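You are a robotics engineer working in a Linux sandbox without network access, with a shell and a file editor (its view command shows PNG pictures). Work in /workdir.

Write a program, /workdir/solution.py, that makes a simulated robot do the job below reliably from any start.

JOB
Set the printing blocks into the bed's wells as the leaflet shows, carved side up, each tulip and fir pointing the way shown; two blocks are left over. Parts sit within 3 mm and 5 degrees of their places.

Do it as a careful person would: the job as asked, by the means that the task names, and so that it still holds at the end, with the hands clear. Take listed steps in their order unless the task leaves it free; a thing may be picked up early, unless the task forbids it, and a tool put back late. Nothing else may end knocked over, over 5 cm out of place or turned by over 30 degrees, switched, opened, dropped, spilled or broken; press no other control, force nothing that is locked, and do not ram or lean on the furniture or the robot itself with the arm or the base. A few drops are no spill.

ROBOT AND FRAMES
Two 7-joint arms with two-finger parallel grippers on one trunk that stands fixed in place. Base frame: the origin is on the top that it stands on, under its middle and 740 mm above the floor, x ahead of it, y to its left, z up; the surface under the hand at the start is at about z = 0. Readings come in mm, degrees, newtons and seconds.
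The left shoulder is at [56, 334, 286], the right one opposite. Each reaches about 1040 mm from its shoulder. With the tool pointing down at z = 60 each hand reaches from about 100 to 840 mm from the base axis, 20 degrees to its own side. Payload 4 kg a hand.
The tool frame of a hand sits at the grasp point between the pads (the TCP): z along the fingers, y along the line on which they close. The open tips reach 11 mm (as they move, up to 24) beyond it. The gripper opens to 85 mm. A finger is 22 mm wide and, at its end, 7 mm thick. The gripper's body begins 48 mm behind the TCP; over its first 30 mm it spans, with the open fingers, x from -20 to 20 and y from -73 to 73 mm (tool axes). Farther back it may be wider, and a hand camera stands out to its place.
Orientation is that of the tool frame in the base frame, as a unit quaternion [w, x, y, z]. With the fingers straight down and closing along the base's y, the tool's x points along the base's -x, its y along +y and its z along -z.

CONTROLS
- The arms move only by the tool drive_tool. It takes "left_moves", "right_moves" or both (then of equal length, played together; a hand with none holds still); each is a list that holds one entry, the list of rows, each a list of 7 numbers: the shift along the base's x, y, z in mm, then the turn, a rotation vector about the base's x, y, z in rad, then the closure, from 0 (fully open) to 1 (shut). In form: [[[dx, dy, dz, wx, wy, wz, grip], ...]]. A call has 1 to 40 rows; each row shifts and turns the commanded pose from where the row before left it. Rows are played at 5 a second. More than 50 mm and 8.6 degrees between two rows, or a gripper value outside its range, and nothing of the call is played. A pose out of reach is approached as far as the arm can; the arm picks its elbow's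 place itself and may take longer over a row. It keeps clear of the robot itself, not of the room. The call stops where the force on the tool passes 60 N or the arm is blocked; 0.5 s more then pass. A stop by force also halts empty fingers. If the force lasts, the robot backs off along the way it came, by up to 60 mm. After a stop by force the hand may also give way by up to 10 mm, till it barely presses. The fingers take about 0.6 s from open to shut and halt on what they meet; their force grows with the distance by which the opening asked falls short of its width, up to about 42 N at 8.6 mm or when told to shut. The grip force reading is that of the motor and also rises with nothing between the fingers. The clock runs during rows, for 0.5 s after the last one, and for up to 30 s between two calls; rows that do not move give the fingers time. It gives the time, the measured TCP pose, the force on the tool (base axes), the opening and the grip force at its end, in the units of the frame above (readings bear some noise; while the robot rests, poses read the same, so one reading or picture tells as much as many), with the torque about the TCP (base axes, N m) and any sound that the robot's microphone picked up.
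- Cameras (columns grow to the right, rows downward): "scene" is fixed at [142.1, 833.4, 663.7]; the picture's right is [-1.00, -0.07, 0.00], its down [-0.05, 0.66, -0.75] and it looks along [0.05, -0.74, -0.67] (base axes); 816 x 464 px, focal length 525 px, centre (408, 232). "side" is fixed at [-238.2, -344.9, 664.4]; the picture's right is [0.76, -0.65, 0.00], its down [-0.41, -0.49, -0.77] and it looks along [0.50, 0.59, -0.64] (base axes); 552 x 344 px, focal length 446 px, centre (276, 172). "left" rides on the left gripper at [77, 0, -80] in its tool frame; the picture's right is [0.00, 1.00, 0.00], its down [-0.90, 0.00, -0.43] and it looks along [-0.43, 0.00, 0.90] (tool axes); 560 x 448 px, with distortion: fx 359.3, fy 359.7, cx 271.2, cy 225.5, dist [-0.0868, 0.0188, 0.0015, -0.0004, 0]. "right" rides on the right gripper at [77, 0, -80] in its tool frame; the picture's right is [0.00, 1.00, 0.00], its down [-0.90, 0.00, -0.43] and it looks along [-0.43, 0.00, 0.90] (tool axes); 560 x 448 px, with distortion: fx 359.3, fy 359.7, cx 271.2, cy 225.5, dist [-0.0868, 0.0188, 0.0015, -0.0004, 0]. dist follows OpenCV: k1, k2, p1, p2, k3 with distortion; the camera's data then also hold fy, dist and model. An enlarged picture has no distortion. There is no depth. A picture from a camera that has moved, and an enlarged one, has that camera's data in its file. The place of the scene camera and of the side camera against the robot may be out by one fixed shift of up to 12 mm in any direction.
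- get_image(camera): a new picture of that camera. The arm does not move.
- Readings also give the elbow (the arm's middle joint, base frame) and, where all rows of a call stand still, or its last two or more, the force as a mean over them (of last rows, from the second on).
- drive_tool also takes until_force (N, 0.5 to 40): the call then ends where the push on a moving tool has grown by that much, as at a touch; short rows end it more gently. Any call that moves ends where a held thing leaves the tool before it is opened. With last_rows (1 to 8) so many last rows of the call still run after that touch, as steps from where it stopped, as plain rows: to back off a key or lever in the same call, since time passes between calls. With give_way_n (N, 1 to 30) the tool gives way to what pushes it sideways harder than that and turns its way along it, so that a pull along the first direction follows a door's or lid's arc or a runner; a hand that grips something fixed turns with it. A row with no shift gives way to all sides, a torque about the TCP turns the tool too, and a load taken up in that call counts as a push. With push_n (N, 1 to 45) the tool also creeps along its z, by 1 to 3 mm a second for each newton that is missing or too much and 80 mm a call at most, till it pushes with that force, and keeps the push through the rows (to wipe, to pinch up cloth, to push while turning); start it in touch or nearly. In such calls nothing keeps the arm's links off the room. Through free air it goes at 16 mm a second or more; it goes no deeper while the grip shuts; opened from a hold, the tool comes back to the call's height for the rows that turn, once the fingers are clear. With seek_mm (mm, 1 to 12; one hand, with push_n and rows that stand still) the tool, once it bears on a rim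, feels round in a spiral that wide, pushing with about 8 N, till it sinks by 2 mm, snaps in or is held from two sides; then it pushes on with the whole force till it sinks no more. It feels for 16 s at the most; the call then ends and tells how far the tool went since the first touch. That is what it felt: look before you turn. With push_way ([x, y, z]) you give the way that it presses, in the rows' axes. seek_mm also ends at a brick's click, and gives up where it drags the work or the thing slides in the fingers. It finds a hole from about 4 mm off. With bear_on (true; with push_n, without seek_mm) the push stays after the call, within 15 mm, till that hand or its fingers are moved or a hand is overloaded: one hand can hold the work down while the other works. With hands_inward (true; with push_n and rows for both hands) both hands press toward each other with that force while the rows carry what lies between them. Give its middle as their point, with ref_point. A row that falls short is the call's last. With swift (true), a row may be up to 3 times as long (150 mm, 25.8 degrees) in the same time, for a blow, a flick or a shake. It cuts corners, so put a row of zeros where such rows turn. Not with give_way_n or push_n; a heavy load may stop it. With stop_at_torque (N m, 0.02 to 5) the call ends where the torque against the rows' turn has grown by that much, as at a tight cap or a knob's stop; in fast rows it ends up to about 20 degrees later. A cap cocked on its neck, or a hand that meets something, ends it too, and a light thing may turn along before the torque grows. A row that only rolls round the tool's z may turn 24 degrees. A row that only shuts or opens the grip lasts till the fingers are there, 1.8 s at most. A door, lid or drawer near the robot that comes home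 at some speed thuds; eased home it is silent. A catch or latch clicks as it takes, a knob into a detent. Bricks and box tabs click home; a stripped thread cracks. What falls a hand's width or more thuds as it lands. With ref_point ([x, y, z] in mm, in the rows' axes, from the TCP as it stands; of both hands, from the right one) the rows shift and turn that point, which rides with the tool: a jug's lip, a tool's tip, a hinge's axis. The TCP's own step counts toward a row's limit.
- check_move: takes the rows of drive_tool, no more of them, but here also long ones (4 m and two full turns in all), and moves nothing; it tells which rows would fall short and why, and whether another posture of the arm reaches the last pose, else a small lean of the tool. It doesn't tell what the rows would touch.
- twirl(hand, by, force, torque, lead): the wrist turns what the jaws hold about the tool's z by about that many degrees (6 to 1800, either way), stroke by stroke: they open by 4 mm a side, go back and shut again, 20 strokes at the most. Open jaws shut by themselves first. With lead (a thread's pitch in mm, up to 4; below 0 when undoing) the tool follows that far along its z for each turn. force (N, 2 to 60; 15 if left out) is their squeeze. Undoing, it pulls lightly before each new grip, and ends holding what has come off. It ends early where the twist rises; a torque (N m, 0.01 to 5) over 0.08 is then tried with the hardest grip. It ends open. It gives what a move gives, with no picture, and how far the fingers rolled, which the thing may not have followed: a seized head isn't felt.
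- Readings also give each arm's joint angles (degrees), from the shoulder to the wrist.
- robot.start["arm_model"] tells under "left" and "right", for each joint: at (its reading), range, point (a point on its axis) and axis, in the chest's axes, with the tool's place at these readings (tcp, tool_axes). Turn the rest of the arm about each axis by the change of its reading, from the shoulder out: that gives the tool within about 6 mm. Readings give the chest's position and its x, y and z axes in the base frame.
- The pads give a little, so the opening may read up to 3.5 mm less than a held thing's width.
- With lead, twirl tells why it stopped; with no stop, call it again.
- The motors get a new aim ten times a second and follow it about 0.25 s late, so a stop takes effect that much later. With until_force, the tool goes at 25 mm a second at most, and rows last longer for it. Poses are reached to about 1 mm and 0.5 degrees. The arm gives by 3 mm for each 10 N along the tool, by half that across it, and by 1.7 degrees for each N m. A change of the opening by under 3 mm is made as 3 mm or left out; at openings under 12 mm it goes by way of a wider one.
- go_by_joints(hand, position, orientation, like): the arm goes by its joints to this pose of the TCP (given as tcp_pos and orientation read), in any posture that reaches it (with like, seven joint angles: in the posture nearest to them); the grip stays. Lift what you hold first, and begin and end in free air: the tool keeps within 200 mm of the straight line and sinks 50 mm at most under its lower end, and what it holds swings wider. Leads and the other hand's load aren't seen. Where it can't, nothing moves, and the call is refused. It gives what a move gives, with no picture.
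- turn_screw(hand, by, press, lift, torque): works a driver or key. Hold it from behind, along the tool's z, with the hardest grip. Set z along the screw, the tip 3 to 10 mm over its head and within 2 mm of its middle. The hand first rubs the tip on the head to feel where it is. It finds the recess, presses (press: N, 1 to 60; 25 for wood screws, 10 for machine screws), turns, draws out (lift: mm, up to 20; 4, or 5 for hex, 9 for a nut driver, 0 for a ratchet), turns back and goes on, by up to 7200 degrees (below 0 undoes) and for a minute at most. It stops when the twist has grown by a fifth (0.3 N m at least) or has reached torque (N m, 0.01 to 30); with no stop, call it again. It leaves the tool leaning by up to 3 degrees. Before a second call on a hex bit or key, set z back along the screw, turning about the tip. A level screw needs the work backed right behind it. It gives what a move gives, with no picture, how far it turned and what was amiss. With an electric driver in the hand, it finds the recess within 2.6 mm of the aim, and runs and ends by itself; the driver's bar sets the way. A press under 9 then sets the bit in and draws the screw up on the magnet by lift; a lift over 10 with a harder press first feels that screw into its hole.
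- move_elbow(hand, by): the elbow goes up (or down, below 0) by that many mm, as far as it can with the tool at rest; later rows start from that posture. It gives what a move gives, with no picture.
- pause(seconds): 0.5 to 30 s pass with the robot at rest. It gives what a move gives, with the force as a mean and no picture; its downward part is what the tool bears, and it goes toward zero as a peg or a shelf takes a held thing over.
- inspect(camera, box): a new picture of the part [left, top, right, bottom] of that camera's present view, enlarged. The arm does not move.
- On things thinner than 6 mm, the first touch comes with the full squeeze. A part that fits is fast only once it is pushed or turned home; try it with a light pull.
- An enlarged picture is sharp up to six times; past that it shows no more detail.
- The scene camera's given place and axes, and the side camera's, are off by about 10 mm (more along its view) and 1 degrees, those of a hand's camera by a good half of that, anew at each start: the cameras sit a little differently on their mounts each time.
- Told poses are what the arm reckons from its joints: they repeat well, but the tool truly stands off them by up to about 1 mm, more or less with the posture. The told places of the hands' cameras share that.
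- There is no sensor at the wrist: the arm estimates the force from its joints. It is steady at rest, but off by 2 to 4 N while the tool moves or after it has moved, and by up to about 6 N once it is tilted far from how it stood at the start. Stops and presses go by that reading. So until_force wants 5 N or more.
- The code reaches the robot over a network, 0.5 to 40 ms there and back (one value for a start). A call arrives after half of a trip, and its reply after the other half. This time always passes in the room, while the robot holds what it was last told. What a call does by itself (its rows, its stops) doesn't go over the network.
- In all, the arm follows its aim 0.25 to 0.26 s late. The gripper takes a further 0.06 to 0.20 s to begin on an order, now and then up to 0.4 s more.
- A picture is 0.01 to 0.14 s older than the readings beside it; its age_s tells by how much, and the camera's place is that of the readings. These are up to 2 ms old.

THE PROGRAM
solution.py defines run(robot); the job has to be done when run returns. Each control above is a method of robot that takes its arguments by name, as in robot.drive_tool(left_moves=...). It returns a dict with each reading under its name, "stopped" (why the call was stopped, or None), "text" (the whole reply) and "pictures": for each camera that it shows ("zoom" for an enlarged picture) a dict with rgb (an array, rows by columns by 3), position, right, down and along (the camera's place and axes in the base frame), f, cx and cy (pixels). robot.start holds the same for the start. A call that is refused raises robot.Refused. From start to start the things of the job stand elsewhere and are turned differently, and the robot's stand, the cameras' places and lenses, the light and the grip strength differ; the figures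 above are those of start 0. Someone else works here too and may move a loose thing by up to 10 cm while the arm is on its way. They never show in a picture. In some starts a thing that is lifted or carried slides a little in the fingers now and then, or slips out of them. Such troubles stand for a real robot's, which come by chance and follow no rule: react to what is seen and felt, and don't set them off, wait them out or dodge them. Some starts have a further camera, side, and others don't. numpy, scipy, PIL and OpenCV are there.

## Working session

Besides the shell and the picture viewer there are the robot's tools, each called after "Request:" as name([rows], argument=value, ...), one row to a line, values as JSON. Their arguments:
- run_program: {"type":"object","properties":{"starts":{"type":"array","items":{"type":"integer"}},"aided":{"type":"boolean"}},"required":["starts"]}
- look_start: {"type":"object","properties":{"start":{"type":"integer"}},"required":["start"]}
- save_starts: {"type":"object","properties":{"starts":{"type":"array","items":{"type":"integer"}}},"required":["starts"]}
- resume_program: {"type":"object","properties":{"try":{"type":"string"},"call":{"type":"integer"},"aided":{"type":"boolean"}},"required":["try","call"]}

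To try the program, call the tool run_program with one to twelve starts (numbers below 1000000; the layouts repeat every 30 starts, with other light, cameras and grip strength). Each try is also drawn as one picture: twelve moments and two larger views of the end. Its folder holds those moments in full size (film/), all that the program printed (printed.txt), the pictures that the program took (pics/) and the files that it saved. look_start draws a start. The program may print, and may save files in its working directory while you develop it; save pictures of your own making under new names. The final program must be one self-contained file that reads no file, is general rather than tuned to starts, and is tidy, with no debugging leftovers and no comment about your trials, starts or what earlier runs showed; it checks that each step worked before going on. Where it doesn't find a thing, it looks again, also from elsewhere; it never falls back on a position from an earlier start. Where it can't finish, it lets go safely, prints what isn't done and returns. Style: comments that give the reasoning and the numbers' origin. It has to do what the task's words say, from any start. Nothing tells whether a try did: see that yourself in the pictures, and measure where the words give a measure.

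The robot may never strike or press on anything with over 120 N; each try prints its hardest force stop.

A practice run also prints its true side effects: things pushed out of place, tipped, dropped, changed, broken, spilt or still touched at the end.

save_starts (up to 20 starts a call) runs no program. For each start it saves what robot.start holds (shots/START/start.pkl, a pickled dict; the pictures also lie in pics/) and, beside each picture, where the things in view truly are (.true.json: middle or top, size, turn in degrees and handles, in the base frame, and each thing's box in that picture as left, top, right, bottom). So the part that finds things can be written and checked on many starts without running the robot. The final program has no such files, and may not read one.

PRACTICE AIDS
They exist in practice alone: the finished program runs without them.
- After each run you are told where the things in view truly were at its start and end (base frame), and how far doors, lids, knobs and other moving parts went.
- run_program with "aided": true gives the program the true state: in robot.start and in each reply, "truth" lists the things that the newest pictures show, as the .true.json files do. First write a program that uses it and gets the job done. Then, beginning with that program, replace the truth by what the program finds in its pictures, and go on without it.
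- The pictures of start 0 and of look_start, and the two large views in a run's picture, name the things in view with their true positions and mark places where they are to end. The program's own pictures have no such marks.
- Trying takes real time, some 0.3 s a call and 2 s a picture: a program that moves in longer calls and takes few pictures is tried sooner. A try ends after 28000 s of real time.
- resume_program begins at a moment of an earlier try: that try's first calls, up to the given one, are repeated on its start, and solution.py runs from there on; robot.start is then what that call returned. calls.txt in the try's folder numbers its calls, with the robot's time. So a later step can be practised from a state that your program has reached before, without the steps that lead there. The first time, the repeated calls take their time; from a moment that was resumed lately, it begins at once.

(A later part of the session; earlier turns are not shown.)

```bash
cd /workdir; cat src/c_arm.py
```

```text
# ---- The robot and what it has to keep clear of ----

# Link lengths from robot.start["arm_model"].
UPPER_ARM, FOREARM, WRIST_TO_TCP = 420.8, 314.3, 309.5
# The elbow's range lets the wrist be 244 to 735 mm from the shoulder; some reserve is kept.
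NEAREST, FARTHEST = 252.0, 724.0
# The joints' ranges, with the third and the fifth kept short of a flip.
JOINT_BOUNDS = np.array([172, 124, 115, 146, 115, 116, 173])
# The fingers' ends lie this far beyond the TCP on a block (measured by touch), and are this wide.
FINGER_TIP, FINGER_WIDTH = 22.3, 22.0
# The hand as balls (x, y, z, radius) in the tool frame. The first rows are fingers and load.
HAND = np.array([
    (0, 0, 14, 20), (0, 28, 9, 14), (0, -28, 9, 14), (0, 32, -15, 17), (0, -32, -15, 17),
    (0, 42, -45, 24), (0, -42, -45, 24), (0, 30, -75, 28), (0, -30, -75, 28),  # linkage
    (0, 0, -100, 40), (0, 0, -135, 42), (0, 0, -180, 40), (0, 0, -225, 46), (0, 0, -268, 52),
    (0, 0, -310, 55),  # gripper body and wrist
    (80, 0, -97, 22), (55, 24, -151, 33), (55, -24, -151, 33), (-42, 0, -97, 24),  # camera, boxes
], float)
FINGER_BALLS = 5
SQUEEZE = 18.0  # by so much a ball may stand out from the part that it covers
# Balls along the forearm and the upper arm, as shares of the way from the elbow.
FOREARM_BALLS, UPPER_ARM_BALLS = np.linspace(0, 0.8, 5), np.linspace(0.15, 0.75, 5)
RADII = np.concatenate([HAND[:, 3], [62, 55, 50, 48, 48], np.full(5, 52)])
# Rods (start, end, radius): the foot, plate, pole and head of the mast between the arms.
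MAST = [((0, 0, 0), (0, 0, 40), 50), ((-82, 0, 90), (42, 0, 90), 34),
        ((0, 0, 100), (-165, 0, 880), 17), ((-200, 0, 920), (-150, 0, 920), 70)]
# The tool pointing straight down with its camera toward +x.
DOWN = np.diag([1.0, -1.0, -1.0])
# Largest row, a little under the limits of drive_tool (mm, degrees).
ROW_SHIFT, ROW_TURN = 44.0, 7.6
# Routes are planned in states: azimuth and radius of the wrist about the shoulder, height of the
# TCP, spin of the camera from outward, lean and roll. A straight line between two states keeps the
# wrist in reach and the last joint off its stop, which lies at a spin of 180 degrees.
STATE_RANGE = (-160, 200, 70, -155, -35, 0), (160, 700, 480, 155, 30, 0)
STATE_ROW = np.array([6, ROW_SHIFT, ROW_SHIFT, 9, ROW_TURN, ROW_TURN])  # about one row of each


def from_rods(points, rods):
    """Distance of points from the nearest rod's surface."""
    gaps = []
    for start, end, radius in rods:
        offset, line = points - start, np.subtract(end, start)
        share = np.clip(offset @ line / (line @ line), 0, 1)
        gaps.append(norm(offset - share[..., None] * line) - radius)
    return np.min(gaps, axis=0)


def from_balls(balls, others):
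    """Least gap between each arm posture in `balls` and any posture in `others`."""
    others, radii = others.reshape(-1, 3), np.resize(RADII, others.size // 3)
    squares = np.sum(balls ** 2, axis=-1)[..., None] + np.sum(others ** 2, axis=-1) - 2 * balls @ others.T
    return ((np.sqrt(np.maximum(squares, 0)) - radii).min(axis=-1) - RADII).min(axis=-1)


class Room:
    """The bed, the leaflet and the wall, as far as they are known."""

    def __init__(self):
        self.bed = self.leaflet = None
        self.margin = 45.0  # the fixed cameras place the leaflet only to about 35 mm

    def from_leaflet(self, points):
        """Distance from the wedge of the sheet and its prop; never more than the true one."""
        x, y, z = np.moveaxis(carry(inverse(self.leaflet), points), -1, 0)
        sin, cos = np.sin(np.radians(SHEET_SLANT)), np.cos(np.radians(SHEET_SLANT))
        side_view = np.maximum.reduce([z * cos - x * sin, -x, x - LEAFLET_DEPTH, z - SHEET_LENGTH * sin])
        beyond_end = abs(y) - SHEET_HALF
        return np.where((side_view > 0) & (beyond_end > 0), np.hypot(side_view, beyond_end),
                        np.maximum(side_view, beyond_end))

    def gaps(self, balls):
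        """For each ball of an arm: the room left sideways, and above what lies on the table."""
        depth = carry(inverse(self.bed), balls)[..., 0]
        # Along the wall stand cops and ledgers, up to 150 mm high.
        back = np.maximum(WALL - 110 - depth, balls[..., 2] - 170)
        around = np.minimum.reduce([self.from_leaflet(balls) - self.margin, WALL - depth, back])
        floor = MOTIF_TOP + WELL_FLOOR * over_bed(self.bed, balls, RADII)
        return around - RADII, balls[..., 2] - RADII - floor - 4


def paced(poses, stride=1.0):
    """Rows (shift, turn) that follow a chain of poses, speeding up and slowing down gently."""
    rotations = Rotation.from_matrix(poses[:, :3, :3])
    turns = np.degrees((rotations[1:] * rotations[:-1].inv()).magnitude())
    needs = np.maximum(norm(np.diff(poses[:, :3, 3], axis=0)) / ROW_SHIFT, turns / ROW_TURN) / stride
    clock = np.cumsum([0, *(needs + 1e-6)])
    count = int(np.ceil(clock[-1])) + 2
    speed = np.minimum(np.minimum(np.arange(count), np.arange(count)[::-1]) + 1, 3)
    ticks = np.minimum(np.cumsum([0, *speed]) * clock[-1] / speed.sum(), clock[-1])
    places = np.column_stack([np.interp(ticks, clock, values) for values in poses[:, :3, 3].T])
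    turned = Slerp(clock, rotations)(ticks)
    return np.column_stack([np.diff(places, axis=0), (turned[1:] * turned[:-1].inv()).as_rotvec()])


def rows_between(states, others):
    return norm((states[:, None] - others) / STATE_ROW)


def along_trail(trail, count):
    """So many evenly spread states along a chain of straight lines."""
    clock = np.cumsum([0, *norm(np.diff(trail, axis=0) / STATE_ROW) + 1e-9])
    return np.column_stack([np.interp(np.linspace(0, clock[-1], count), clock, values) for values in trail.T])


def tips_of(tree):
    return np.array([trail[-1] for trail in tree])


def grow(tree, aims, free):
    """Add to a tree (a list of trails) a free step of up to eight rows toward each aim."""
    nearest = rows_between(aims, tips_of(tree)).argmin(axis=1)
    starts = tips_of(tree)[nearest]
    steps = (aims - starts) / np.maximum(norm((aims - starts) / STATE_ROW) / 8, 1)[:, None]
    lines = starts[:, None] + np.linspace(0.1, 1, 10)[:, None] * steps[:, None]
    reached = free(lines).cumprod(axis=1).sum(axis=1)
    tree += [np.vstack([tree[index], line[count - 1]]) for index, line, count in zip(nearest, lines, reached) if count]


def straightened(trail, free):
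    """A trail with its corners cut as far as is free, from both ends in turn."""
    for _ in range(4):
        knots = np.vstack([trail[:1], np.stack([(trail[:-1] + trail[1:]) / 2, trail[1:]], axis=1).reshape(-1, 6)])
        kept = [0]
        while kept[-1] < len(knots) - 1:
            clear = free(np.linspace(knots[kept[-1]], knots[kept[-1] + 1:], 30, axis=1)).all(axis=1)
            kept.append(kept[-1] + 1 + np.flatnonzero(clear).max(initial=0))
        trail = knots[kept[::-1]]
    return trail


class Arm:
    """One arm: its reach, its routes, its gripper and its camera."""

    def __init__(self, robot, name, readings, room):
        self.robot, self.name, self.readings, self.room = robot, name, readings, room
        self.other = None
        self.model = {key: np.array(value) for key, value in robot.start["arm_model"][name].items()}
        self.chest = frame(np.transpose(robot.start["chest axes"]), robot.start["chest position"])
        foot, shoulder = carry(self.chest, self.model["point"][:2])
        self.shoulder = np.array([*foot[:2], shoulder[2]])
        self.column = [(self.shoulder * [1, 1, 0], self.shoulder, 46),
                       (self.shoulder - [0, 0, 25], self.shoulder + [0, 0, 15], 62)]
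        first = View(robot.start["pictures"][name])
        self.cast = first.cast
        # The camera's told place on the tool, and the correction that calibration finds for it.
        self.eye = inverse(self.pose) @ first.told
        self.mount = np.eye(4)
        self.bed = None  # as this arm reckons it: the two differ by up to 2 mm
        self.closure, self.loaded = 0.0, False
        self.dice = np.random.default_rng(0)

    def reading(self, key):
        return self.readings[f"{self.name}_{key}"]

    @property
    def pose(self):
        rotation = Rotation.from_quat(np.roll(self.reading("orientation"), -1))
        return frame(rotation.as_matrix(), self.reading("tcp_pos"))

    # -- The arm with its elbow on top --

    def states_of(self, poses):
        wrist = carry(poses, [(0, 0, -WRIST_TO_TCP)])[:, 0] - self.shoulder
        heading, lean, roll = Rotation.from_matrix(poses[:, :3, :3] @ DOWN).as_euler("ZYX", degrees=True).T
        return np.column_stack([bearing(wrist), norm(wrist[:, :2]), poses[:, 2, 3],
                                wrap(heading - bearing(wrist)), lean, roll])

    def poses_of(self, states):
        azimuth, radius, height, spin, lean, roll = states.T
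        rotations = turn("ZYX", np.column_stack([azimuth + spin, lean, roll])) @ DOWN
        outward = np.column_stack([np.cos(np.radians(azimuth)), np.sin(np.radians(azimuth))])
        places = self.shoulder[:2] + radius[:, None] * outward + WRIST_TO_TCP * rotations[:, :2, 2]
        return frame(rotations, np.column_stack([places, height]))

    def wrist_and_elbow(self, poses):
        wrist = carry(poses, [(0, 0, -WRIST_TO_TCP)])[:, 0]
        span, line = norm(wrist - self.shoulder)[:, None], unit(wrist - self.shoulder)
        along = (UPPER_ARM ** 2 - FOREARM ** 2 + span ** 2) / (2 * span)
        up = unit([0, 0, 1] - line * line[:, 2:])
        return wrist, self.shoulder + along * line + np.sqrt(np.maximum(UPPER_ARM ** 2 - along ** 2, 0)) * up

    def balls(self, poses, elbows=None):
        wrist, highest = self.wrist_and_elbow(poses)
        elbow = (highest if elbows is None else np.asarray(elbows))[:, None]
        return np.concatenate([carry(poses, HAND[:, :3]),
                               elbow + FOREARM_BALLS[:, None] * (wrist[:, None] - elbow),
                               elbow + UPPER_ARM_BALLS[:, None] * (self.shoulder - elbow)], axis=1)

    def hinge(self, poses):
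        """The axis about which the wrist bends, times the sine of that bend."""
        wrist, elbow = self.wrist_and_elbow(poses)
        return np.cross(unit(wrist - elbow), poses[:, :3, 2])

    def present_balls(self):
        return self.balls(self.pose[None], [self.reading("elbow")])

    def slack(self, poses, working=False):
        """For each pose, the room (mm or degrees) left to each limit of the arm and of the room.

        While `working`, the fingers may be down among the blocks.
        """
        around, above = self.room.gaps(self.balls(poses))
        wrist, elbow = self.wrist_and_elbow(poses)
        span, outward = norm(wrist - self.shoulder), unit((wrist - self.shoulder) * [1, 1, 0])
        bend = np.degrees(np.arccos(np.clip(np.sum(unit(wrist - elbow) * poses[:, :3, 2], axis=1), -1, 1)))
        # Two joints line up, and the arm may flip over, where the upper arm stands upright and
        # where the wrist straightens. So the one has to lean forward and the other to bend inward.
        forward = np.sum((elbow - self.shoulder) * outward, axis=1)
        inward = np.degrees(np.sum(self.hinge(poses) * np.cross([0, 0, 1], outward), axis=1))
        return np.column_stack([around.min(axis=1), above[:, FINGER_BALLS * working:].min(axis=1), span - NEAREST,
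                                FARTHEST - span, 110 - bend, forward - 50, inward - 5, 165 - abs(bearing(outward))])

    def ease(self, poses, elbows=None):
        """For each pose, the room left to the robot's trunk and to the last joint's stop.

        The robot guards these limits itself, and the balls are too large by up to SQUEEZE, so
        going under zero by that much is worth a question to check_move.
        """
        balls = self.balls(poses, elbows)
        trunk = from_rods(balls, MAST + self.other.column) - RADII - 6
        own = from_rods(balls[:, :len(HAND)], self.column) - HAND[:, 3] - 6
        return np.min([trunk.min(axis=1), own.min(axis=1), 1.5 * (158 - abs(self.states_of(poses)[:, 3]))], axis=0)

    def comfort(self, poses, working=False):
        """Zero for poses that are plainly free, up to SQUEEZE below for doubtful ones, else -inf."""
        twist = bearing(-np.einsum("nij,ni->nj", poses[:, :3, 1::-1], self.hinge(poses)))  # of the last joint
        ease = np.minimum(np.minimum(self.ease(poses), 1.5 * (158 - abs(twist))), 0)
        return np.where((self.slack(poses, working).min(axis=1) > 0) & (ease > -SQUEEZE), ease, -np.inf)

    def effort(self, starts, goals):
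        """About how many rows lie between poses."""
        one, other = self.states_of(starts), self.states_of(goals)
        heading = abs(other[:, 0] + other[:, 3] - one[:, 0] - one[:, 3])
        return np.maximum(norm(goals[:, :3, 3] - starts[:, :3, 3]) / ROW_SHIFT, heading / ROW_TURN)

    def free_test(self, ends, wary):
        """A test that passes states with room to all limits, and to the other arm if `wary`.

        Near an end that lacks some room, a state may lack as much.
        """
        def margins(states):
            poses = self.poses_of(states)
            # A block on its side stands higher than `slack` reckons, so a route doesn't dip.
            columns = [self.slack(poses), self.ease(poses), states[:, 2] - min(*ends[:, 2], 110 if self.loaded else 85)]
            if wary:
                columns.append(from_balls(self.balls(poses), self.other.present_balls()) - 25)
            if self.loaded:
                # A block is carried low and well inside the table, where it comes to no harm if it slips.
                depth = carry(inverse(self.room.bed), poses[:, :3, 3])[:, 0]
                columns += [200 - states[:, 2], depth - TABLE_BACK - 105]
            return np.column_stack(columns)

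        def free(states):
            flat = states.reshape(-1, 6)
            least = (np.clip(2 - rows_between(flat, ends) / 6, 0, 1)[..., None] * lacking).min(axis=1)
            return np.all(margins(flat) >= least - 2, axis=1).reshape(states.shape[:-1])

        lacking = np.minimum(margins(ends), 0)
        return free

    def aims(self, tree):
        """Random states, half of them close to the tree, for it to find its way out of tight places."""
        near = self.dice.choice(tips_of(tree), 20) + 3 * STATE_ROW * self.dice.normal(size=(20, 6))
        return np.vstack([np.clip(near, *STATE_RANGE), self.dice.uniform(*STATE_RANGE, size=(20, 6))])

    def route(self, goal, wary, direct=True):
        """A chain of free poses to a goal, or None. Trees grow from both ends till they meet."""
        ends = self.states_of(np.array([self.pose, goal]))
        free = self.free_test(ends, wary)
        if direct and free(along_trail(ends, 50)).all():
            return self.poses_of(along_trail(ends, 50))
        trees = [ends[:1]], [ends[1:]]
        for count in range(30):
            one, other = trees[count % 2], trees[1 - count % 2]
            grow(one, self.aims(one), free)
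            grow(other, tips_of(one[-30:]), free)
            lengths = [np.array([norm(np.diff(trail, axis=0) / STATE_ROW).sum() for trail in tree]) for tree in trees]
            totals = np.where(rows_between(*map(tips_of, trees)) < 0.3, np.add.outer(*lengths), np.inf)
            if np.isfinite(totals.min()):
                first, second = np.unravel_index(totals.argmin(), totals.shape)
                trail = np.vstack([trees[0][first], trees[1][second][::-1]])
                return self.poses_of(along_trail(straightened(trail, free) if direct else trail, 70))
        return None

    # -- The arm as it will really move --

    def kinematics(self, joints):
        """The tool's pose, and a point on each joint's axis with its direction."""
        link, points, axes = self.chest, [], []
        for angle, point, axis in zip(joints - self.model["at"], self.model["point"], self.model["axis"]):
            points.append(carry(link, point))
            axes.append(link[:3, :3] @ axis)
            rotation = cv2.Rodrigues(np.radians(angle) * unit(axis))[0]
            link = link @ frame(rotation, point - rotation @ point)
        return link @ frame(self.model["tool_axes"].T, self.model["tcp"]), np.array(points), np.array(axes)

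    def foresee(self, poses):
        """The arm's balls along a chain of poses, and for how many poses all is well.

        drive_tool turns the joints by the least that it can (metres against radians), which swings
        the elbow aside by up to a third of the hand's spin: toward the wall, it may be.
        """
        joints, track, elbows = np.array(self.reading("joint angles"), float), [], []
        for pose in poses:
            for _ in range(2):
                tool, points, axes = self.kinematics(joints)
                jacobian = np.vstack([np.cross(axes, tool[:3, 3] - points).T / 1000, axes.T])
                error = [*(pose[:3, 3] - tool[:3, 3]) / 1000, *cv2.Rodrigues(pose[:3, :3] @ tool[:3, :3].T)[0][:, 0]]
                damped = jacobian @ jacobian.T + 1e-5 * np.eye(6)
                joints = joints + np.degrees(jacobian.T @ np.linalg.solve(damped, error))
            track.append(joints)
            elbows.append(points[3])
        balls = self.balls(poses, elbows)
        margins = np.column_stack([self.room.gaps(balls)[0][:, len(HAND):].min(axis=1) - 10,
                                   self.ease(poses, elbows) + SQUEEZE, JOINT_BOUNDS - np.abs(track)])
        well = np.all(margins >= np.minimum(margins[0] - 2, 0), axis=1)
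        return balls, len(poses) if well.all() else int(well.argmin())

    # -- Moves --

    def call(self, control, **arguments):
        reply = getattr(self.robot, control)(**arguments)
        self.readings.update(reply)
        if self.loaded and self.reading("gripper_width") < 30:
            self.loaded = False
            raise Astray("it slipped out of the fingers")
        return reply

    def moves(self, rows):
        return {f"{self.name}_moves": [[[*map(float, row), float(self.closure)] for row in rows]]}

    def allows(self, poses):
        """Ask the robot, which knows its own limits best, whether it can follow these poses."""
        chain = np.array([self.pose, *poses])
        rows = paced(chain, max(1.0, len(paced(chain)) / 36))
        try:
            return "fall short" not in self.robot.check_move(**self.moves(rows))["text"]
        except self.robot.Refused:
            return False

    def follow(self, poses, **options):
        """Drive from the measured pose through poses; False if a stop ended the move."""
        rows = paced(np.array([self.pose, *poses]))
        for part in np.array_split(rows, -(-len(rows) // 40)):
            if self.call("drive_tool", **self.moves(part), **options)["stopped"]:
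                return False
        return True

    def is_at(self, goal):
        return norm(goal[:3, 3] - self.pose[:3, 3]) < 6 and angle_between(goal, self.pose) < 3

    def travel(self, goal, then=(), yielding=False):
        """Go to a pose through free air, so that the poses `then` can follow.

        The other arm makes way, unless this one is `yielding` to it. Where the elbow would swing
        too far, the way is taken in legs, with the elbow lifted between them.
        """
        wary, refusals = yielding, 0
        for attempt in range(8):
            self.lift_elbow(15 if attempt else 35)
            route = self.route(goal, wary, direct=refusals < 2)
            if route is None or refusals > 3:
                break
            chain = np.array([*route, *then])
            balls, count = self.foresee(chain)
            if count < len(chain):
                if not attempt and self.swivel() > 15:
                    continue
                chain = route = route[:min(count, len(route)) * 3 // 4 + 1]
                if self.effort(route[:1], route[-1:])[0] < 2:
                    refusals += not self.untangle()
                    continue
            if not (yielding or self.other.make_way(balls[len(chain) - 1::-3])):
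                wary, refusals = True, refusals + 1 + wary
            elif not self.allows(chain):
                refusals += 1
            elif not (self.follow(route) and self.is_at(route[-1])):
                raise Trouble(f"the {self.name} arm did not arrive")
            elif self.is_at(goal):
                return
        raise Trouble(f"the {self.name} arm found no way")

    def make_way(self, swept):
        """Park clear of the postures that the other arm is about to take; False if there's no place."""
        if from_balls(self.present_balls(), swept)[0] > 30:
            return True
        tree = [self.states_of(self.pose[None])]
        free = self.free_test(tree[0], True)
        for _ in range(12):
            grow(tree, self.aims(tree), free)
        parks = self.poses_of(tips_of(tree))
        gaps = from_balls(self.balls(parks), swept)
        room = np.minimum(self.room.gaps(self.balls(parks))[0].min(axis=1), self.ease(parks))
        # Away from the bed is best, as the other arm keeps coming back to it.
        merit = (np.minimum(gaps, 200) + 0.25 * np.minimum(norm(parks[:, :2, 3] - self.room.bed[:2, 3]), 550)
                 + np.minimum(room, 60) - 3 * self.effort(self.pose[None], parks))
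        for index in [index for index in np.argsort(-merit) if gaps[index] > 45][:12:4]:
            with suppress(Trouble):
                self.travel(parks[index], yielding=True)
            if from_balls(self.present_balls(), swept)[0] > 30:
                return True
        return False

    def swivel(self):
        """By how many degrees the elbow has swung aside from the top."""
        (wrist,), (highest,) = self.wrist_and_elbow(self.pose[None])
        line = unit(wrist - self.shoulder)
        one, other = (unit(np.cross(line, elbow - self.shoulder)) for elbow in (highest, self.reading("elbow")))
        return np.degrees(np.arccos(np.clip(one @ other, -1, 1)))

    def lift_elbow(self, tolerance):
        """Lift the elbow if it has swung aside by more than so many degrees."""
        rise = self.wrist_and_elbow(self.pose[None])[1][0, 2] - self.reading("elbow")[2]
        if self.swivel() > tolerance and rise > 6:
            with suppress(self.robot.Refused):
                self.call("move_elbow", hand=self.name, by=float(rise + 10))

    def untangle(self):
        """Bring back the plain posture if the shoulder or the wrist has flipped; True if it did."""
        joints = self.reading("joint angles")
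        if max(abs(joints[2]), abs(joints[4])) < 100:
            return False
        # The joints swing the hand wide, so this is done high up and far from the trunk.
        azimuth, _, _, spin, _, _ = self.states_of(self.pose[None])[0]
        turns = np.clip(azimuth + np.arange(-60, 61, 15), -120, 120)
        places = self.poses_of(np.array([(angle, 430, 220, np.clip(spin, -90, 90), 0, 0) for angle in turns]))
        balls = self.balls(places)
        place = places[np.minimum(self.room.gaps(balls)[0].min(axis=1), self.ease(places)).argmax()]
        route = self.route(place, True)
        if route is not None and self.allows(route):
            self.follow(route)
        azimuth, _, height, spin, _, _ = self.states_of(self.pose[None])[0]
        way = self.model["axis"][0, 2]  # the two arms count these joints in opposite senses
        if height > 150:
            with suppress(self.robot.Refused):
                self.call("go_by_joints", hand=self.name, position=self.reading("tcp_pos"),
                          orientation=self.reading("orientation"),
                          like=[float(way * azimuth), 20.0, 0.0, 100.0, 0.0, 60.0, float(way * spin)])
                return True
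        return False

    def open_to(self, opening):
        self.closure, self.loaded = 1 - opening / 85, False
        self.call("drive_tool", **self.moves(np.zeros((1, 6))))

    def grip(self):
        """Shut the fingers; True if they hold a block (its width may read 3.5 mm short)."""
        self.open_to(0)
        self.loaded = 33 < self.reading("gripper_width") < 41
        return self.loaded

    # -- Camera --

    def look(self):
        return View(self.robot.get_image(camera=self.name)["pictures"][self.name], self.mount, self.cast)

    def zoom(self, view, points):
        """An enlarged picture of the part of the present view that holds these points."""
        pixels = np.clip(view.pixels(points), 0, view.size)
        box = [int(value) for value in (*pixels.min(axis=0), *pixels.max(axis=0))]
        return View(self.robot.inspect(camera=self.name, box=box)["pictures"]["zoom"], self.mount, self.cast)

    def tool_in(self, view):
        """The tool's pose at the moment of a picture."""
        return view.told @ inverse(self.eye)

    def in_sight(self, eyes, points):
        """Where neither the robot's trunk nor the leaflet stands between eyes and points."""
        rays = np.array([eyes + share * (points - eyes) for share in np.linspace(0, 0.9, 12)])
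        trunk = from_rods(rays, MAST + self.column + self.other.column)
        return np.minimum(trunk, self.room.from_leaflet(rays)).min(axis=0) > 8

    def viewpoints(self, point, distance):
        """Free tool poses that show a point a little above the middle, where no finger hides it."""
        rotations = turn("ZY", list(product(range(0, 360, 15), (-55, -40, -25, -12, 0, 12)))) @ DOWN
        aim = carry(self.eye, distance * unit(np.array([0, -0.15, 1])))
        poses = frame(rotations, point - rotations @ aim)
        return poses[(self.comfort(poses) == 0) & self.in_sight((poses @ self.eye)[:, :3, 3], point)]
```

```bash
cd /workdir; sed -n 1,300p src/b_vision.py
```

```text
# ---- Pictures ----

CLEAR_OF_FINGERS = 0.65  # the fingers, as grey as the table, fill the lowest third of a hand picture


def tints(rgb):
    """Each pixel's log(R/G) and log(B/G), which shade leaves alone, and its brightness."""
    logs = np.log(cv2.GaussianBlur(rgb.astype(np.float32), (0, 0), 0.6) + 8)
    return logs[..., 0] - logs[..., 1], logs[..., 2] - logs[..., 1], np.exp(logs.max(axis=2))


def colour_cast(rgb):
    """The commonest tint, faint ones preferred. In a wide view it is that of the table or the paper."""
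    red, blue, bright = tints(rgb)
    lit = (bright > 50) & (bright < 240)
    counts, edges, _ = np.histogram2d(red[lit], blue[lit], 80, [(-0.4, 0.4)] * 2)
    choices = lattice(edges[1:] - 0.005, edges[1:] - 0.005)[..., :2]
    weight = cv2.GaussianBlur(counts, (0, 0), 3) * np.exp(-0.5 * (norm(choices) / 0.3) ** 2)
    return choices[np.unravel_index(weight.argmax(), weight.shape)]


class View:
    """A picture and its camera; `mount` takes the camera's told pose to its true one.

    A close view may show little that is grey, so it takes the camera's `cast` from a wide one.
    """

    def __init__(self, picture, mount=np.eye(4), cast=None):
        self.rgb = np.ascontiguousarray(picture["rgb"])
        self.cast = colour_cast(self.rgb) if cast is None else cast
        axes = np.array([picture["right"], picture["down"], picture["along"]]).T
        self.told = frame(Rotation.from_matrix(axes).as_matrix(), picture["position"])
        self.pose = self.told @ mount
        self.focal = np.array([picture["f"], picture.get("fy", picture["f"])], float)
        self.centre = np.array([picture["cx"], picture["cy"]], float)
        self.dist = np.array(picture.get("dist", np.zeros(5)), float)
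        self.size = np.array(self.rgb.shape[1::-1])

    @property
    def eye(self):
        return self.pose[:3, 3]

    def pixels(self, points, pose=None):
        pose = self.pose if pose is None else pose
        local = (np.asarray(points, float) - pose[:3, 3]) @ pose[:3, :3]
        depth = np.maximum(local[..., 2], 1e-3)
        x, y = local[..., 0] / depth, local[..., 1] / depth
        k1, k2, p1, p2, k3 = self.dist
        r2 = np.minimum(x * x + y * y, 1.5)  # the lens model folds over far outside the picture
        radial = 1 + r2 * (k1 + r2 * (k2 + r2 * k3))
        x, y = np.clip(x, -5, 5), np.clip(y, -5, 5)
        bent = np.stack([x * radial + 2 * p1 * x * y + p2 * (r2 + 2 * x * x),
                         y * radial + 2 * p2 * x * y + p1 * (r2 + 2 * y * y)], axis=-1)
        return bent * self.focal + self.centre

    def on_plane(self, pixel, z):
        """The point at height z that a pixel shows, or None where it looks over the horizon."""
        plain = ((np.asarray(pixel, float) - self.centre) / self.focal).reshape(1, 1, 2)
        ray = self.pose[:3, :3] @ [*cv2.undistortPoints(plain, np.eye(3), self.dist).ravel(), 1]
        return self.eye + ray * (z - self.eye[2]) / ray[2] if ray[2] < -0.1 else None

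    def shows(self, points, border=0):
        pixels = self.pixels(points)
        return np.all((pixels >= border) & (pixels <= self.size - 1 - border), axis=-1)

    def sample(self, image, points):
        """An image of this view at a grid of points in space; zero outside the picture."""
        return pick_up(image, self.pixels(points), cv2.INTER_LINEAR)

    def blot(self, solids):
        """A mask of the pixels that convex solids hide; each is given by its corners, or more points."""
        mask = np.zeros(self.rgb.shape[:2], np.uint8)
        for points in (solid[self.shows(solid, -400)] for solid in solids):
            if len(points):
                cv2.fillConvexPoly(mask, cv2.convexHull(self.pixels(points).astype(np.int32)), 1)
        return cv2.dilate(mask, np.ones((7, 7), np.uint8))

    @cached_property
    def tones(self):
        """log(R/G) and log(B/G) less the colour cast, and the brightness over the table's."""
        red, blue, bright = tints(self.rgb)
        red -= self.cast[0]
        blue -= self.cast[1]
        grey = (np.hypot(red, blue) < 0.13) & (bright > 50) & (bright < 240)
        if grey.mean() > 0.05:
            red, blue = red - np.median(red[grey]), blue - np.median(blue[grey])
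        # The table is the darker part of what is grey; paper, wall and arms are far paler.
        table = grey & (bright < 165)
        return red, blue, bright / (np.median(bright[table]) if table.mean() > 0.03 else 100.0)

    @cached_property
    def masks(self):
        """Colour classes. Typical (red, blue) tones: tulip (0.9, -0.1), fir (-0.5, -0.5), rosette
        (-0.25, 0.55), lozenge (0.15, -0.9), block wood (0.15, -0.3), bed (0.35, -0.3)."""
        red, blue, bright = self.tones
        grey = np.hypot(red, blue) < 0.14
        # A block's top may be too bright, or have too much sheen, to show its colour.
        glare = (self.rgb[..., :2].min(axis=2) > 235) | (bright > 1.6) & (blue < -0.03) & (abs(red - 0.03) < 0.06)
        clipped = np.clip((self.rgb[..., 0] - 246.0) / 6, 0, 1)
        classes = {
            "tulip": (red > 0.48) & (red + blue > 0.25),
            "fir": (red < -0.15) & (blue < -0.2),
            "rosette": (blue > 0.2) & (blue - red > 0.36),
            # Sheen pales the yellow to a quarter but leaves its hue; wood has that hue only when clipped.
            "lozenge": (blue < -0.16 - 0.17 * clipped) & (red > -0.08) & (red < -0.3 * blue) & (bright > 1.0),
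            "wood": (red > -0.02) & (red < 0.4) & (blue < -0.1) & (red + blue < 0.03) & (bright > 1.2) | glare,
            # Any face of a block, lit or shaded, is yellower than the bed's pinkish brown.
            "timber": (red + blue < -0.04) & (blue < -0.1) & (red > -0.05) & (bright > 0.4) | glare,
            "brown": (red > 0.17) & (red < 0.7) & (blue < -0.06) & (red + blue > -0.12),
            "table": grey & (bright > 0.45) & (bright < 1.45),
            "white": (np.hypot(red, blue) < 0.2) & (bright > 1.5),
        }
        return {name: mask.astype(np.float32) for name, mask in classes.items()}

    @cached_property
    def shades(self):
        """The colour channels, smoothed for finding edges."""
        return cv2.split(cv2.GaussianBlur(self.rgb.astype(np.float32), (0, 0), 0.8))


def pick_up(image, pixels, interpolation):
    return cv2.remap(image, np.clip(pixels, -9, 9999).astype(np.float32), None, interpolation)


def standard(samples):
    """Sample vectors scaled so that their products are correlations."""
    return unit(samples - np.mean(samples, axis=-1, keepdims=True))


# ---- Fitting known outlines to edges ----

def find_edges(view, shade, points, normals, up, reach, hidden=None):
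    """Look for a dark-to-bright step along each outline point's normal, within `reach` pixels.

    Returns a function that measures in pixels how far the (moved) points lie from the steps found.
    """
    pixels = view.pixels(points)
    along = view.pixels(points + np.cross(up, normals)) - pixels
    across = unit(along[:, ::-1] * [-1, 1])
    across *= np.sign(np.sum((view.pixels(points + normals) - pixels) * across, axis=1))[:, None]
    offsets = np.arange(-reach - 0.5, reach + 0.6, 0.25)
    lines = pixels[:, None] + offsets[:, None] * across[:, None]
    profile = sum(pick_up(shade, lines + side * along[:, None], cv2.INTER_CUBIC)
                  for side in (-0.5, 0, 0.5)) / 3
    slope = profile[:, 4:] - profile[:, :-4]
    rows = np.arange(len(points))
    best = slope.argmax(axis=1)
    inner = np.clip(best, 1, slope.shape[1] - 2)
    before, peak, after = (slope[rows, inner + k] for k in (-1, 0, 1))
    offset = offsets[inner + 2] + 0.125 * (before - after) / np.minimum(before - 2 * peak + after, -1e-6)
    found = (best == inner) & (peak > 0.03 * profile.mean(axis=1)) & view.shows(points, reach + 4)
    if hidden is not None:
        found &= pick_up(hidden, pixels[None], cv2.INTER_NEAREST)[0] == 0
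    steps, across = (pixels + offset[:, None] * across)[found], across[found]
    return lambda moved, pose=None: np.sum((view.pixels(moved[found], pose) - steps) * across, axis=1)


def settle(misses, start, spread, reach):
    """Robust least squares on edge misses, with each unknown held to zero within its spread."""
    spread = np.asarray(spread, float)

    def residuals(values):
        miss = misses(values) / (0.15 * reach)
        # Cauchy loss on the misses only; 0.4 because neighbouring points share their errors.
        return np.concatenate([0.4 * np.sign(miss) * np.sqrt(np.log1p(miss * miss)), values / spread])

    return least_squares(residuals, start, x_scale=spread, method="lm", max_nfev=12 * (len(spread) + 1)).x


@lru_cache(None)
def motif_parts(kind):
    half = np.array(HALF_OUTLINE[kind], float)
    outline = np.vstack([half, half[::-1] * [1, -1]])
    return [outline @ turn("z", 360 * k / REPEATS[kind])[:2, :2] for k in range(REPEATS[kind])]


@lru_cache(None)
def motif_raster(kind):
    """The motif at 0.1 mm a pixel; rows run along x and columns along y, from -30 mm."""
    raster = np.zeros((601, 601), np.uint8)
    for part in motif_parts(kind):
        cv2.fillPoly(raster, [np.round(part[:, ::-1] * 10 + 300).astype(np.int32)], 1)
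    if kind == "rosette":
        cv2.circle(raster, (300, 300), 26, 1, -1)
    return raster


def on_motif(kind, points):
    index = np.clip(np.round(points[..., :2] * 10 + 300).astype(int), 0, 600)
    return motif_raster(kind)[index[..., 0], index[..., 1]] > 0


@lru_cache(None)
def motif_edges(kind):
    """Points about 1.5 mm apart along the motif's outline, and their outward normals."""
    points, normals = [], []
    for part in motif_parts(kind):
        for start, end in zip(part, np.roll(part, -1, axis=0)):
            count = int(norm(end - start) / 1.5)
            for share in (np.arange(count) + 1) / (count + 1):
                points.append([*(start + share * (end - start)), 0])
                normals.append([*unit((end - start)[::-1] * [1, -1]), 0])
    return np.array(points), np.array(normals)


def motif_silhouette(kind, eye):
    """The outline points of the raised motif that an eye (block frame) sees against the wood."""
    points, normals = motif_edges(kind)
    slant = (eye - points)[:, :2] / max(eye[2] - MOTIF_TOP, 1.0)
    # A flank that faces the eye shows, so there the silhouette runs along the flank's foot.
    height = np.where(np.sum(slant * normals[:, :2], axis=1) > 0, BODY_TOP, MOTIF_TOP)
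    beside = points[:, :2] + normals[:, :2]
    free = np.ones(len(points), bool)
    for z in np.linspace(MOTIF_TOP, BODY_TOP, 4):
        ray = beside + slant * (z - height)[:, None]
        free &= ~on_motif(kind, ray)
    free &= abs(ray).max(axis=1) < BLOCK_HALF - 1
    return np.column_stack([points[:, :2], height])[free], normals[free]


def fit_block(view, kind, guess, spread, reaches=(4, 2.5, 1.5)):
    """Refine a block's pose; `spread` tells how far it may be off (shift and turn, own axes).

    Returns the share of the motif's outline that lies on edges of the picture, and the pose.
    """
    def misses(v):
        return miss(carry(guess @ nudge(v[:6]), points + v[6] * normals))

    values = np.zeros(7)  # the last is a swelling of the outline, which takes up blur and glare
    for reach in reaches:
        pose = guess @ nudge(values[:6])
        points, normals = motif_silhouette(kind, carry(inverse(pose), view.eye))
        if len(points) < 12:
            return 0.0, pose
        miss = find_edges(view, view.shades[MOTIF_CHANNEL[kind]], carry(pose, points + values[6] * normals),
                          normals @ pose[:3, :3].T, pose[:3, 2], reach)
        values = settle(misses, values, [*spread, 0.25], reach)
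    return np.sum(abs(misses(values)) < 0.7) / len(points), guess @ nudge(values[:6])


# Each well's rim as points with normals that lead out of the well, which is the darker side.
RIM_NORMALS = np.repeat([(1.0, 0, 0), (0, 1, 0), (-1, 0, 0), (0, -1, 0)], 7, axis=0)
RIM_POINTS = (WELL_HALF * RIM_NORMALS + [0, 0, BED_TOP]
              + np.tile(np.linspace(-15, 15, 7), 4)[:, None] * np.cross([0, 0, 1], RIM_NORMALS))


def fit_bed(views, bed, spread, reaches, solids=()):
    """Fit the wells' rims in views of one camera, leaving out what the solids hide.

    `spread` is for the bed's x, y and yaw, and for a shift and turn of the camera on its mount.
    Returns the bed's pose, that change of the mount, and how many rim points lie on edges.
    """
    points = np.vstack([RIM_POINTS + [x, y, 0] for x, y in WELLS])
    normals = np.tile(RIM_NORMALS, (len(WELLS), 1))
    shades, hidden = [view.shades[0] for view in views], [view.blot(solids) for view in views]
    origins = [view.pose for view in views]

    def unpack(v):
        return bed @ level(v[0], v[1], 0, v[2]), nudge(v[3:]) if len(v) > 3 else np.eye(4)

    def misses(v):
        pose, mount = unpack(v)
        return np.concatenate([miss(carry(pose, points), origin @ mount) for miss, origin in zip(edges, origins)])

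    values = np.zeros(len(spread))
    for reach in reaches:
        pose, mount = unpack(values)
        for view, origin in zip(views, origins):
            view.pose = origin @ mount
        edges = [find_edges(view, shade, carry(pose, points), normals @ pose[:3, :3].T, pose[:3, 2], reach, mask)
                 for view, shade, mask in zip(views, shades, hidden)]
        values = settle(misses, values, spread, reach)
    return *unpack(values), int(np.sum(abs(misses(values)) < 0.7))


# ---- Finding things without a first guess ----

PATCH = lattice(np.arange(-26.0, 27), np.arange(-26.0, 27))
PATCH_RIM = (norm(PATCH) > 18) & (norm(PATCH) < 26)
PATCH_YAWS = np.arange(0.0, 360, 5)


@lru_cache(None)
def block_templates(kind):
    """For each yaw: the motif and the top face in a patch centred on the motif, and that centre."""
    centre = np.array([*(np.argwhere(motif_raster(kind)).mean(axis=0) / 10 - 30), 0])
    local = [PATCH @ turn("z", yaw) + centre for yaw in PATCH_YAWS]
    motifs = [cv2.GaussianBlur(on_motif(kind, p).astype(np.float32), (0, 0), 1.0).ravel() for p in local]
    tops = [(abs(p).max(axis=-1) < BLOCK_HALF)[PATCH_RIM].astype(np.float32) for p in local]
    return standard(np.array(motifs)), standard(np.array(tops)), centre


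def motif_blobs(view):
    """(kind, pixel, area in pixels) of each patch of a motif's colour."""
    for kind in HALF_OUTLINE:
        mask = view.masks[kind].astype(np.uint8)
        _, labels, stats, _ = cv2.connectedComponentsWithStats(
            cv2.morphologyEx(mask, cv2.MORPH_CLOSE, np.ones((7, 7), np.uint8)))
        for label, (left, top, width, height, area) in enumerate(stats):
            if label and area >= 12:
```

```bash
cd /workdir; sed -n 300,570p src/b_vision.py; cat rl.py
```

```text
            if label and area >= 12:
                window = np.s_[top:top + height, left:left + width]
                own = np.argwhere((labels[window] == label) & (mask[window] > 0))
                if len(own) >= 10:
                    yield kind, own.mean(axis=0)[::-1] + [left, top], len(own)


def match_block(view, kind, plane):
    """The block that best explains a motif centred in a plane, and its score (up to 1)."""
    motifs, tops, centre = block_templates(kind)
    patch = cv2.GaussianBlur(view.sample(view.masks[kind], carry(plane, PATCH)), (0, 0), 0.8)
    motif_score = motifs @ standard(patch.ravel())
    # The square top face tells the yaw where the motif can't: a rosette repeats every 45 degrees.
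    face = view.sample(view.masks["wood"] * view.shades[1], carry(plane, PATCH - [0, 0, 1.5]))
    face_score = tops @ standard(face[PATCH_RIM])
    best = np.argmax(motif_score + 0.5 * face_score)
    pose = plane @ level(0, 0, -MOTIF_MIDDLE, PATCH_YAWS[best]) @ frame(position=-centre)
    return pose, motif_score[best] if face_score[best] > 0.25 else 0.0


Placement = namedtuple("Placement", "score pose")


def best_placement(layers, kernels, origin, cell, yaws, allowed=True):
    """Slide and turn kernels (functions of local x, y) over top-down maps."""
    reach = np.arange(-260 // cell, 260 // cell + 1) * cell
    grid = lattice(reach, reach)
    best = Placement(-np.inf, None)
    for yaw in yaws:
        local = grid @ turn("z", yaw)
        score = sum(cv2.filter2D(layer, -1, kernel(local[..., 0], local[..., 1]).astype(np.float32),
                                 borderType=cv2.BORDER_CONSTANT) for layer, kernel in zip(layers, kernels))
        index = np.unravel_index(np.where(allowed, score, -np.inf).argmax(), score.shape)
        if score[index] > best.score:
            best = Placement(score[index], level(*(origin + cell * np.array(index)), 0, yaw))
    return best


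def top_down(views, name, middle, half, cell, z):
    """The share of views in which each cell of a square at height z has a colour class."""
    steps = np.arange(-half, half + 1, cell)
    grid = lattice(middle[0] + steps, middle[1] + steps, z)
    shown = sum(view.shows(grid) for view in views)
    return (sum(view.sample(view.masks[name], grid) for view in views) / np.maximum(shown, 1)).astype(np.float32)


def brass_ahead(views, bed):
    """How much the views show a yellow line within 40 mm of where the bed's brass strip would be."""
    strip = carry(bed, lattice(BED_FRONT + np.arange(-40.0, 40, 2), np.arange(-100.0, 101, 5), BED_TOP))
    return sum(view.sample(np.maximum(-view.tones[0] - view.tones[1] - 0.15, 0), strip).mean(axis=1).max()
               for view in views)


def find_leaflet(views, bed):
    """The sheet's foot is a white line with table before it and beyond its ends."""
    def white(x, y):
        paper = (x > 0) & (x < 14) & (abs(y) < SHEET_HALF)
        before = (x < 0) & (x > -14) & (abs(y) < SHEET_HALF)
        beyond = (abs(x - 4) < 8) & (abs(y) > SHEET_HALF) & (abs(y) < SHEET_HALF + 40)
        return paper / paper.sum() - 0.75 * before / before.sum() - 0.25 * beyond / beyond.sum()

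    # The leaflet stands behind the bed and faces about the same way, so only that strip is searched.
    middle, half, cell = carry(bed, (190, 0, 0))[:2], 420, 5
    steps = np.arange(-half, half + 1, cell)
    local = carry(inverse(bed), lattice(middle[0] + steps, middle[1] + steps))
    allowed = (local[..., 0] > BED_FRONT) & (local[..., 0] < WALL - 130) & (abs(local[..., 1]) < 200)
    layers = [top_down(views, name, middle, half, cell, 0.0) for name in ("white", "table")]
    return best_placement(layers, [white, lambda x, y: -white(x, y)], middle - half, cell,
                          yaw_of(bed) + np.arange(-24, 25, 2), allowed)


def find_bed(views):
    """The bed is a brown rectangle with bare table round it.

    It is nearly square and an arm may hide half of it, so its brass strip and the leaflet behind
    that strip have a say in which way it faces.
    """
    def inside(x, y, margin=0):
        return (x > BED_BACK - margin) & (x < -BED_BACK + margin) & (abs(y) < BED_SIDE + margin)

    def brown(x, y):
        ring = inside(x, y, 30) & ~inside(x, y)
        return inside(x, y) / inside(x, y).sum() - ring / ring.sum()

    def placed(yaws):
        return best_placement(layers, [brown, lambda x, y: -brown(x, y)], middle - half, cell, yaws)

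    def merit(bed):
        return bed.score + brass_ahead(views, bed.pose) + find_leaflet(views, bed.pose).score

    # The robot stands on the reader's side of the bed; behind it is only floor of much the same brown.
    middle, half, cell = np.array([500, 0]), 500, 6
    layers = [top_down(views, name, middle, half, cell, BED_TOP) for name in ("brown", "table")]
    ways = yaw_of(placed(np.arange(-90, 90, 4)).pose) + np.arange(-180, 181, 90)
    return max((placed(way + np.arange(-8, 9, 4)) for way in ways[abs(ways) < 100]), key=merit).pose


def find_wells(view, bed):
    """Place a roughly known bed to about 2 mm by the dark-to-bright steps at its wells' rims."""
    steps = np.arange(-190.0, 191, 2)
    grid = lattice(bed[0, 3] + steps, bed[1, 3] + steps, BED_TOP)
    light = np.log(view.sample(view.shades[0], grid) + 8)
    brown = cv2.erode(view.sample(view.masks["brown"], grid), np.ones((3, 3), np.uint8))
    contrast = np.clip(light - cv2.GaussianBlur(light, (0, 0), 2), -0.1, 0.1) * brown

    def rims(x, y):
        outside = np.min([np.maximum(abs(x - u), abs(y - v)) for u, v in WELLS], axis=0) - WELL_HALF
        return np.sign(outside) * (abs(outside) < 4)

    def board(x, y):
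        # A slight pull toward the brown board rules out a match that is off by a whole well.
        return 0.005 * ((x > BED_BACK) & (x < -BED_BACK) & (abs(y) < BED_SIDE))

    return best_placement([contrast, brown - view.sample(view.masks["table"], grid)], [rims, board],
                          grid[0, 0, :2], 2, yaw_of(bed) + np.arange(-15, 16, 1.5)).pose


def panel_grid(leaflet):
    """Points on the sheet, 0.5 mm apart, over the FROM ABOVE panel (122 x 105 mm) and round it."""
    steps = np.arange(-95, 95, 0.5)
    return carry(sheet_of(leaflet), lattice(PANEL[0] + steps, PANEL[1] + steps))


def read_panel(view, leaflet):
    """Each well's (kind, yaw in the bed frame) from the FROM ABOVE panel, or None if unclear."""
    grid = panel_grid(leaflet)
    # The panel is the dark rectangle round the expected place; opening takes off text and rules.
    palest = view.sample(view.rgb.min(axis=2).astype(np.float32), grid)
    dark = (palest < 0.65 * np.percentile(palest, 90)).astype(np.uint8)
    dark = cv2.morphologyEx(dark, cv2.MORPH_OPEN, np.ones((9, 9), np.uint8))
    shapes = [shape for shape in cv2.findContours(dark, cv2.RETR_LIST, cv2.CHAIN_APPROX_SIMPLE)[0]
              if cv2.pointPolygonTest(shape, (len(grid) / 2,) * 2, False) > 0 and cv2.contourArea(shape) > 35000]
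    if not shapes:
        return None
    quad = cv2.approxPolyDP(cv2.convexHull(min(shapes, key=cv2.contourArea)), 12, True)[:, 0, ::-1]
    if len(quad) != 4:
        return None
    ahead, left = (quad > quad.mean(axis=0)).T
    model = np.column_stack([np.where(ahead, BED_FRONT, BED_BACK), np.where(left, BED_SIDE, -BED_SIDE)])
    to_picture = cv2.getPerspectiveTransform(model.astype(np.float32),
                                             view.pixels(grid[quad[:, 0], quad[:, 1]]).astype(np.float32))
    cell = lattice(np.arange(-19.0, 20), np.arange(-19.0, 20))
    choices = [(kind, yaw) for kind in ("tulip", "fir") for yaw in (0, 90, 180, 270)] + [("rosette", 0)]
    templates = [cv2.GaussianBlur(on_motif(kind, cell @ turn("z", yaw)).astype(np.float32), (0, 0), 1)
                 for kind, yaw in choices]
    pattern = []
    for well in WELLS:
        pixels = cv2.perspectiveTransform(lattice(np.arange(-23.0, 24), np.arange(-23.0, 24))[..., :2] + well,
                                          to_picture)
        scores = [cv2.matchTemplate(cv2.GaussianBlur(pick_up(view.masks[kind], pixels, cv2.INTER_LINEAR), (0, 0), 1),
                                    template, cv2.TM_CCOEFF_NORMED).max()
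                  for (kind, _), template in zip(choices, templates)]
        second, first = np.sort(scores)[-2:]
        if first < 0.7 or first - second < 0.08:
            return None
        pattern.append(choices[np.argmax(scores)])
    return pattern


# ---- A fallen block, which may lie any way up and show no motif ----

def body_surface():
    """Points about 5 mm apart on the body's faces, and each one's outward normal times its area."""
    size = np.array([2 * BLOCK_HALF, 2 * BLOCK_HALF, BODY_TOP])
    points, areas = [], []
    for axis, sign in product(range(3), (-1, 1)):
        counts = np.where(np.arange(3) == axis, 1, np.round(size / 5.5)).astype(int)
        face = np.array(list(product(*((np.arange(count) + 0.5) / count - 0.5 for count in counts))))
        face[:, axis] = sign / 2
        points += list(face * size + BODY_MIDDLE)
        areas += [sign * np.eye(3)[axis] * size.prod() / size[axis] / len(face)] * len(face)
    return np.array(points), np.array(areas)


SURFACE_POINTS, SURFACE_AREAS = body_surface()


def votes_for(view, table, solids):
    """A map that is 1 on a block and -1 on anything else, or 0 where the picture can't tell.

    That is on known solids, the fingers and white sheen, and off the table, where the floor is of wood.
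    """
    wood = np.max([view.masks[name] for name in ("timber", *HALF_OUTLINE)], axis=0)
    # Blur carries the wood's colour a pixel too far.
    wood = cv2.erode(cv2.morphologyEx(wood, cv2.MORPH_CLOSE, np.ones((7, 7))), np.ones((3, 3)))
    votes = np.where(wood > 0, 1, view.masks["white"] - 1) * view.blot([table]) * (1 - view.blot(solids))
    votes[int(CLEAR_OF_FINGERS * len(votes)):] = 0
    return cv2.GaussianBlur(votes, (0, 0), 1.5)


def strongest_vote(views, votes, place):
    """The point near a place at which the views most agree on a block, and their summed vote there."""
    steps = np.arange(-200.0, 201, 5)
    grid = np.vstack([lattice(place[0] + steps, place[1] + steps, z) for z in range(12, 60, 7)])
    total = sum(view.sample(cv2.GaussianBlur(vote, (0, 0), 7), grid) for view, vote in zip(views, votes))
    # One view leaves the height open; the slight bias then picks a middling one.
    best = np.unravel_index((total - 0.005 * abs(grid[..., 2] - 25)).argmax(), total.shape)
    return grid[best], total[best]


def covered(views, votes, poses, middle):
    """For each pose, the votes on the pixels within the body's outline; a face at `middle` gives 1."""
    points, areas = carry(poses, SURFACE_POINTS), SURFACE_AREAS @ np.swapaxes(poses[:, :3, :3], 1, 2)
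    total = 0.0
    for view, vote in zip(views, votes):
        rays = view.eye - points
        seen_as = np.maximum(np.sum(areas * rays, axis=-1), 0) / norm(rays) ** 3
        total += np.sum(seen_as * view.sample(vote, points), axis=1) * (norm(view.eye - middle) / 2 / BLOCK_HALF) ** 2
    return total / len(views)


def agreement(views, votes, pose):
    """From -1 to 1: how well the pixels that can tell bear out a body at this pose."""
    pro, both = (covered(views, maps, pose[None], middle_of(pose))[0] for maps in (votes, np.abs(votes)))
    return pro / max(both, 0.2)


def overlap(poses, bed, blocks):
    """By how much bodies at these poses cut into the table, the bed or other blocks; under 0 they float."""
    half = np.array([BLOCK_HALF, BLOCK_HALF, BODY_TOP / 2])
    points = carry(poses, np.array(list(product((-1, 0, 1), repeat=3))) * half + BODY_MIDDLE)
    from_wells = abs(carry(inverse(bed), points)[..., None, :2] - WELLS).max(axis=-1).min(axis=-1)
    floor = np.where(from_wells < WELL_HALF + 1.5, WELL_FLOOR, BED_TOP) * over_bed(bed, points, -2)
    depths = [(half - abs(carry(inverse(block), points) - BODY_MIDDLE)).min(axis=-1)
              for block in blocks if apart(block, poses[0]) < 90]
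    return np.max([floor - points[..., 2], *depths], axis=(0, 2))


def fit_body(views, votes, middle, bed, blocks):
    """The pose near a point at which a block's body covers most votes, and rests on something."""
    def merit(poses):
        depth = overlap(poses, bed, blocks)
        sunk, afloat = np.maximum(depth - 1, 0), np.maximum(-depth - 3, 0)  # it may rest on its 3 mm motif
        return covered(views, votes, poses, middle) - 0.02 * sunk - 0.01 * afloat

    dice = np.random.default_rng(0)
    poses = frame(Rotation.random(1200, random_state=0).as_matrix(), middle) @ frame(position=-BODY_MIDDLE)
    merits = covered(views, votes, poses, middle)
    # The best guesses are each improved by random steps, which shrink from 3 mm and 7.5 degrees.
    for step, count in zip(np.geomspace(1, 0.06, 30), np.geomspace(40, 4, 30).astype(int)):
        poses = poses[np.argsort(-merits)[:count]]
        steps = step * dice.normal(size=(400 // count, count, 6)) * [3, 3, 3, 7.5, 7.5, 7.5]
        steps[0] = 0
        moved = poses @ about_middle(nudge(steps.reshape(-1, 6))).reshape(-1, count, 4, 4)
        merits = merit(moved.reshape(-1, 4, 4)).reshape(-1, count)
        poses, merits = moved[merits.argmax(axis=0), np.arange(count)], merits.max(axis=0)
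    return poses[merits.argmax()]


def with_motif(views, votes, body, sought):
    """The kind, and which of a body's eight poses, best explain the motif seen; if none is, `sought`."""
    face = lattice(np.arange(-17.0, 18), np.arange(-17.0, 18), MOTIF_MIDDLE)

    def evidence(guess):
        # A face that is seen to be blank counts a little against itself, and so for the other one.
        kind, pose = guess
        points, motif = carry(pose, face), on_motif(kind, face)
        expected = 3 * motif - 1.2 if kind == "lozenge" else motif + 1  # blank wood, too, may look yellow
        return 0.03 * (kind == sought) + sum(
            max(unit(view.eye - pose[:3, 3]) @ pose[:3, 2], 0) ** 0.5
            * np.mean((expected * view.sample(view.masks[kind], points) - 0.1) * abs(view.sample(vote, points)))
            for view, vote in zip(views, votes))

    turns = about_middle(frame(turn("ZX", list(product((0, 90, 180, 270), (0, 180))))))
    return max(product(HALF_OUTLINE, body @ turns), key=evidence)


from core import *
import pickle,glob
from show import grid
np.set_printoptions(precision=2,suppress=True,linewidth=200)
def runlog(n,s='*'):
    d=glob.glob('runs/%03d_start%s'%(n,s))[0]; L=pickle.load(open(d+'/log.pkl','rb'))
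    P=pickle.load(open('shots/%s/start.pkl'%d.split('start')[1],'rb'))['pictures']; C={n:colour_cast(p['rgb']) for n,p in P.items()}
    L['view']=lambda i:View(L['log'][i]['pic'],L['mounts'].get(L['log'][i]['cam'],np.eye(4)),C[L['log'][i]['cam']])
    return L
```

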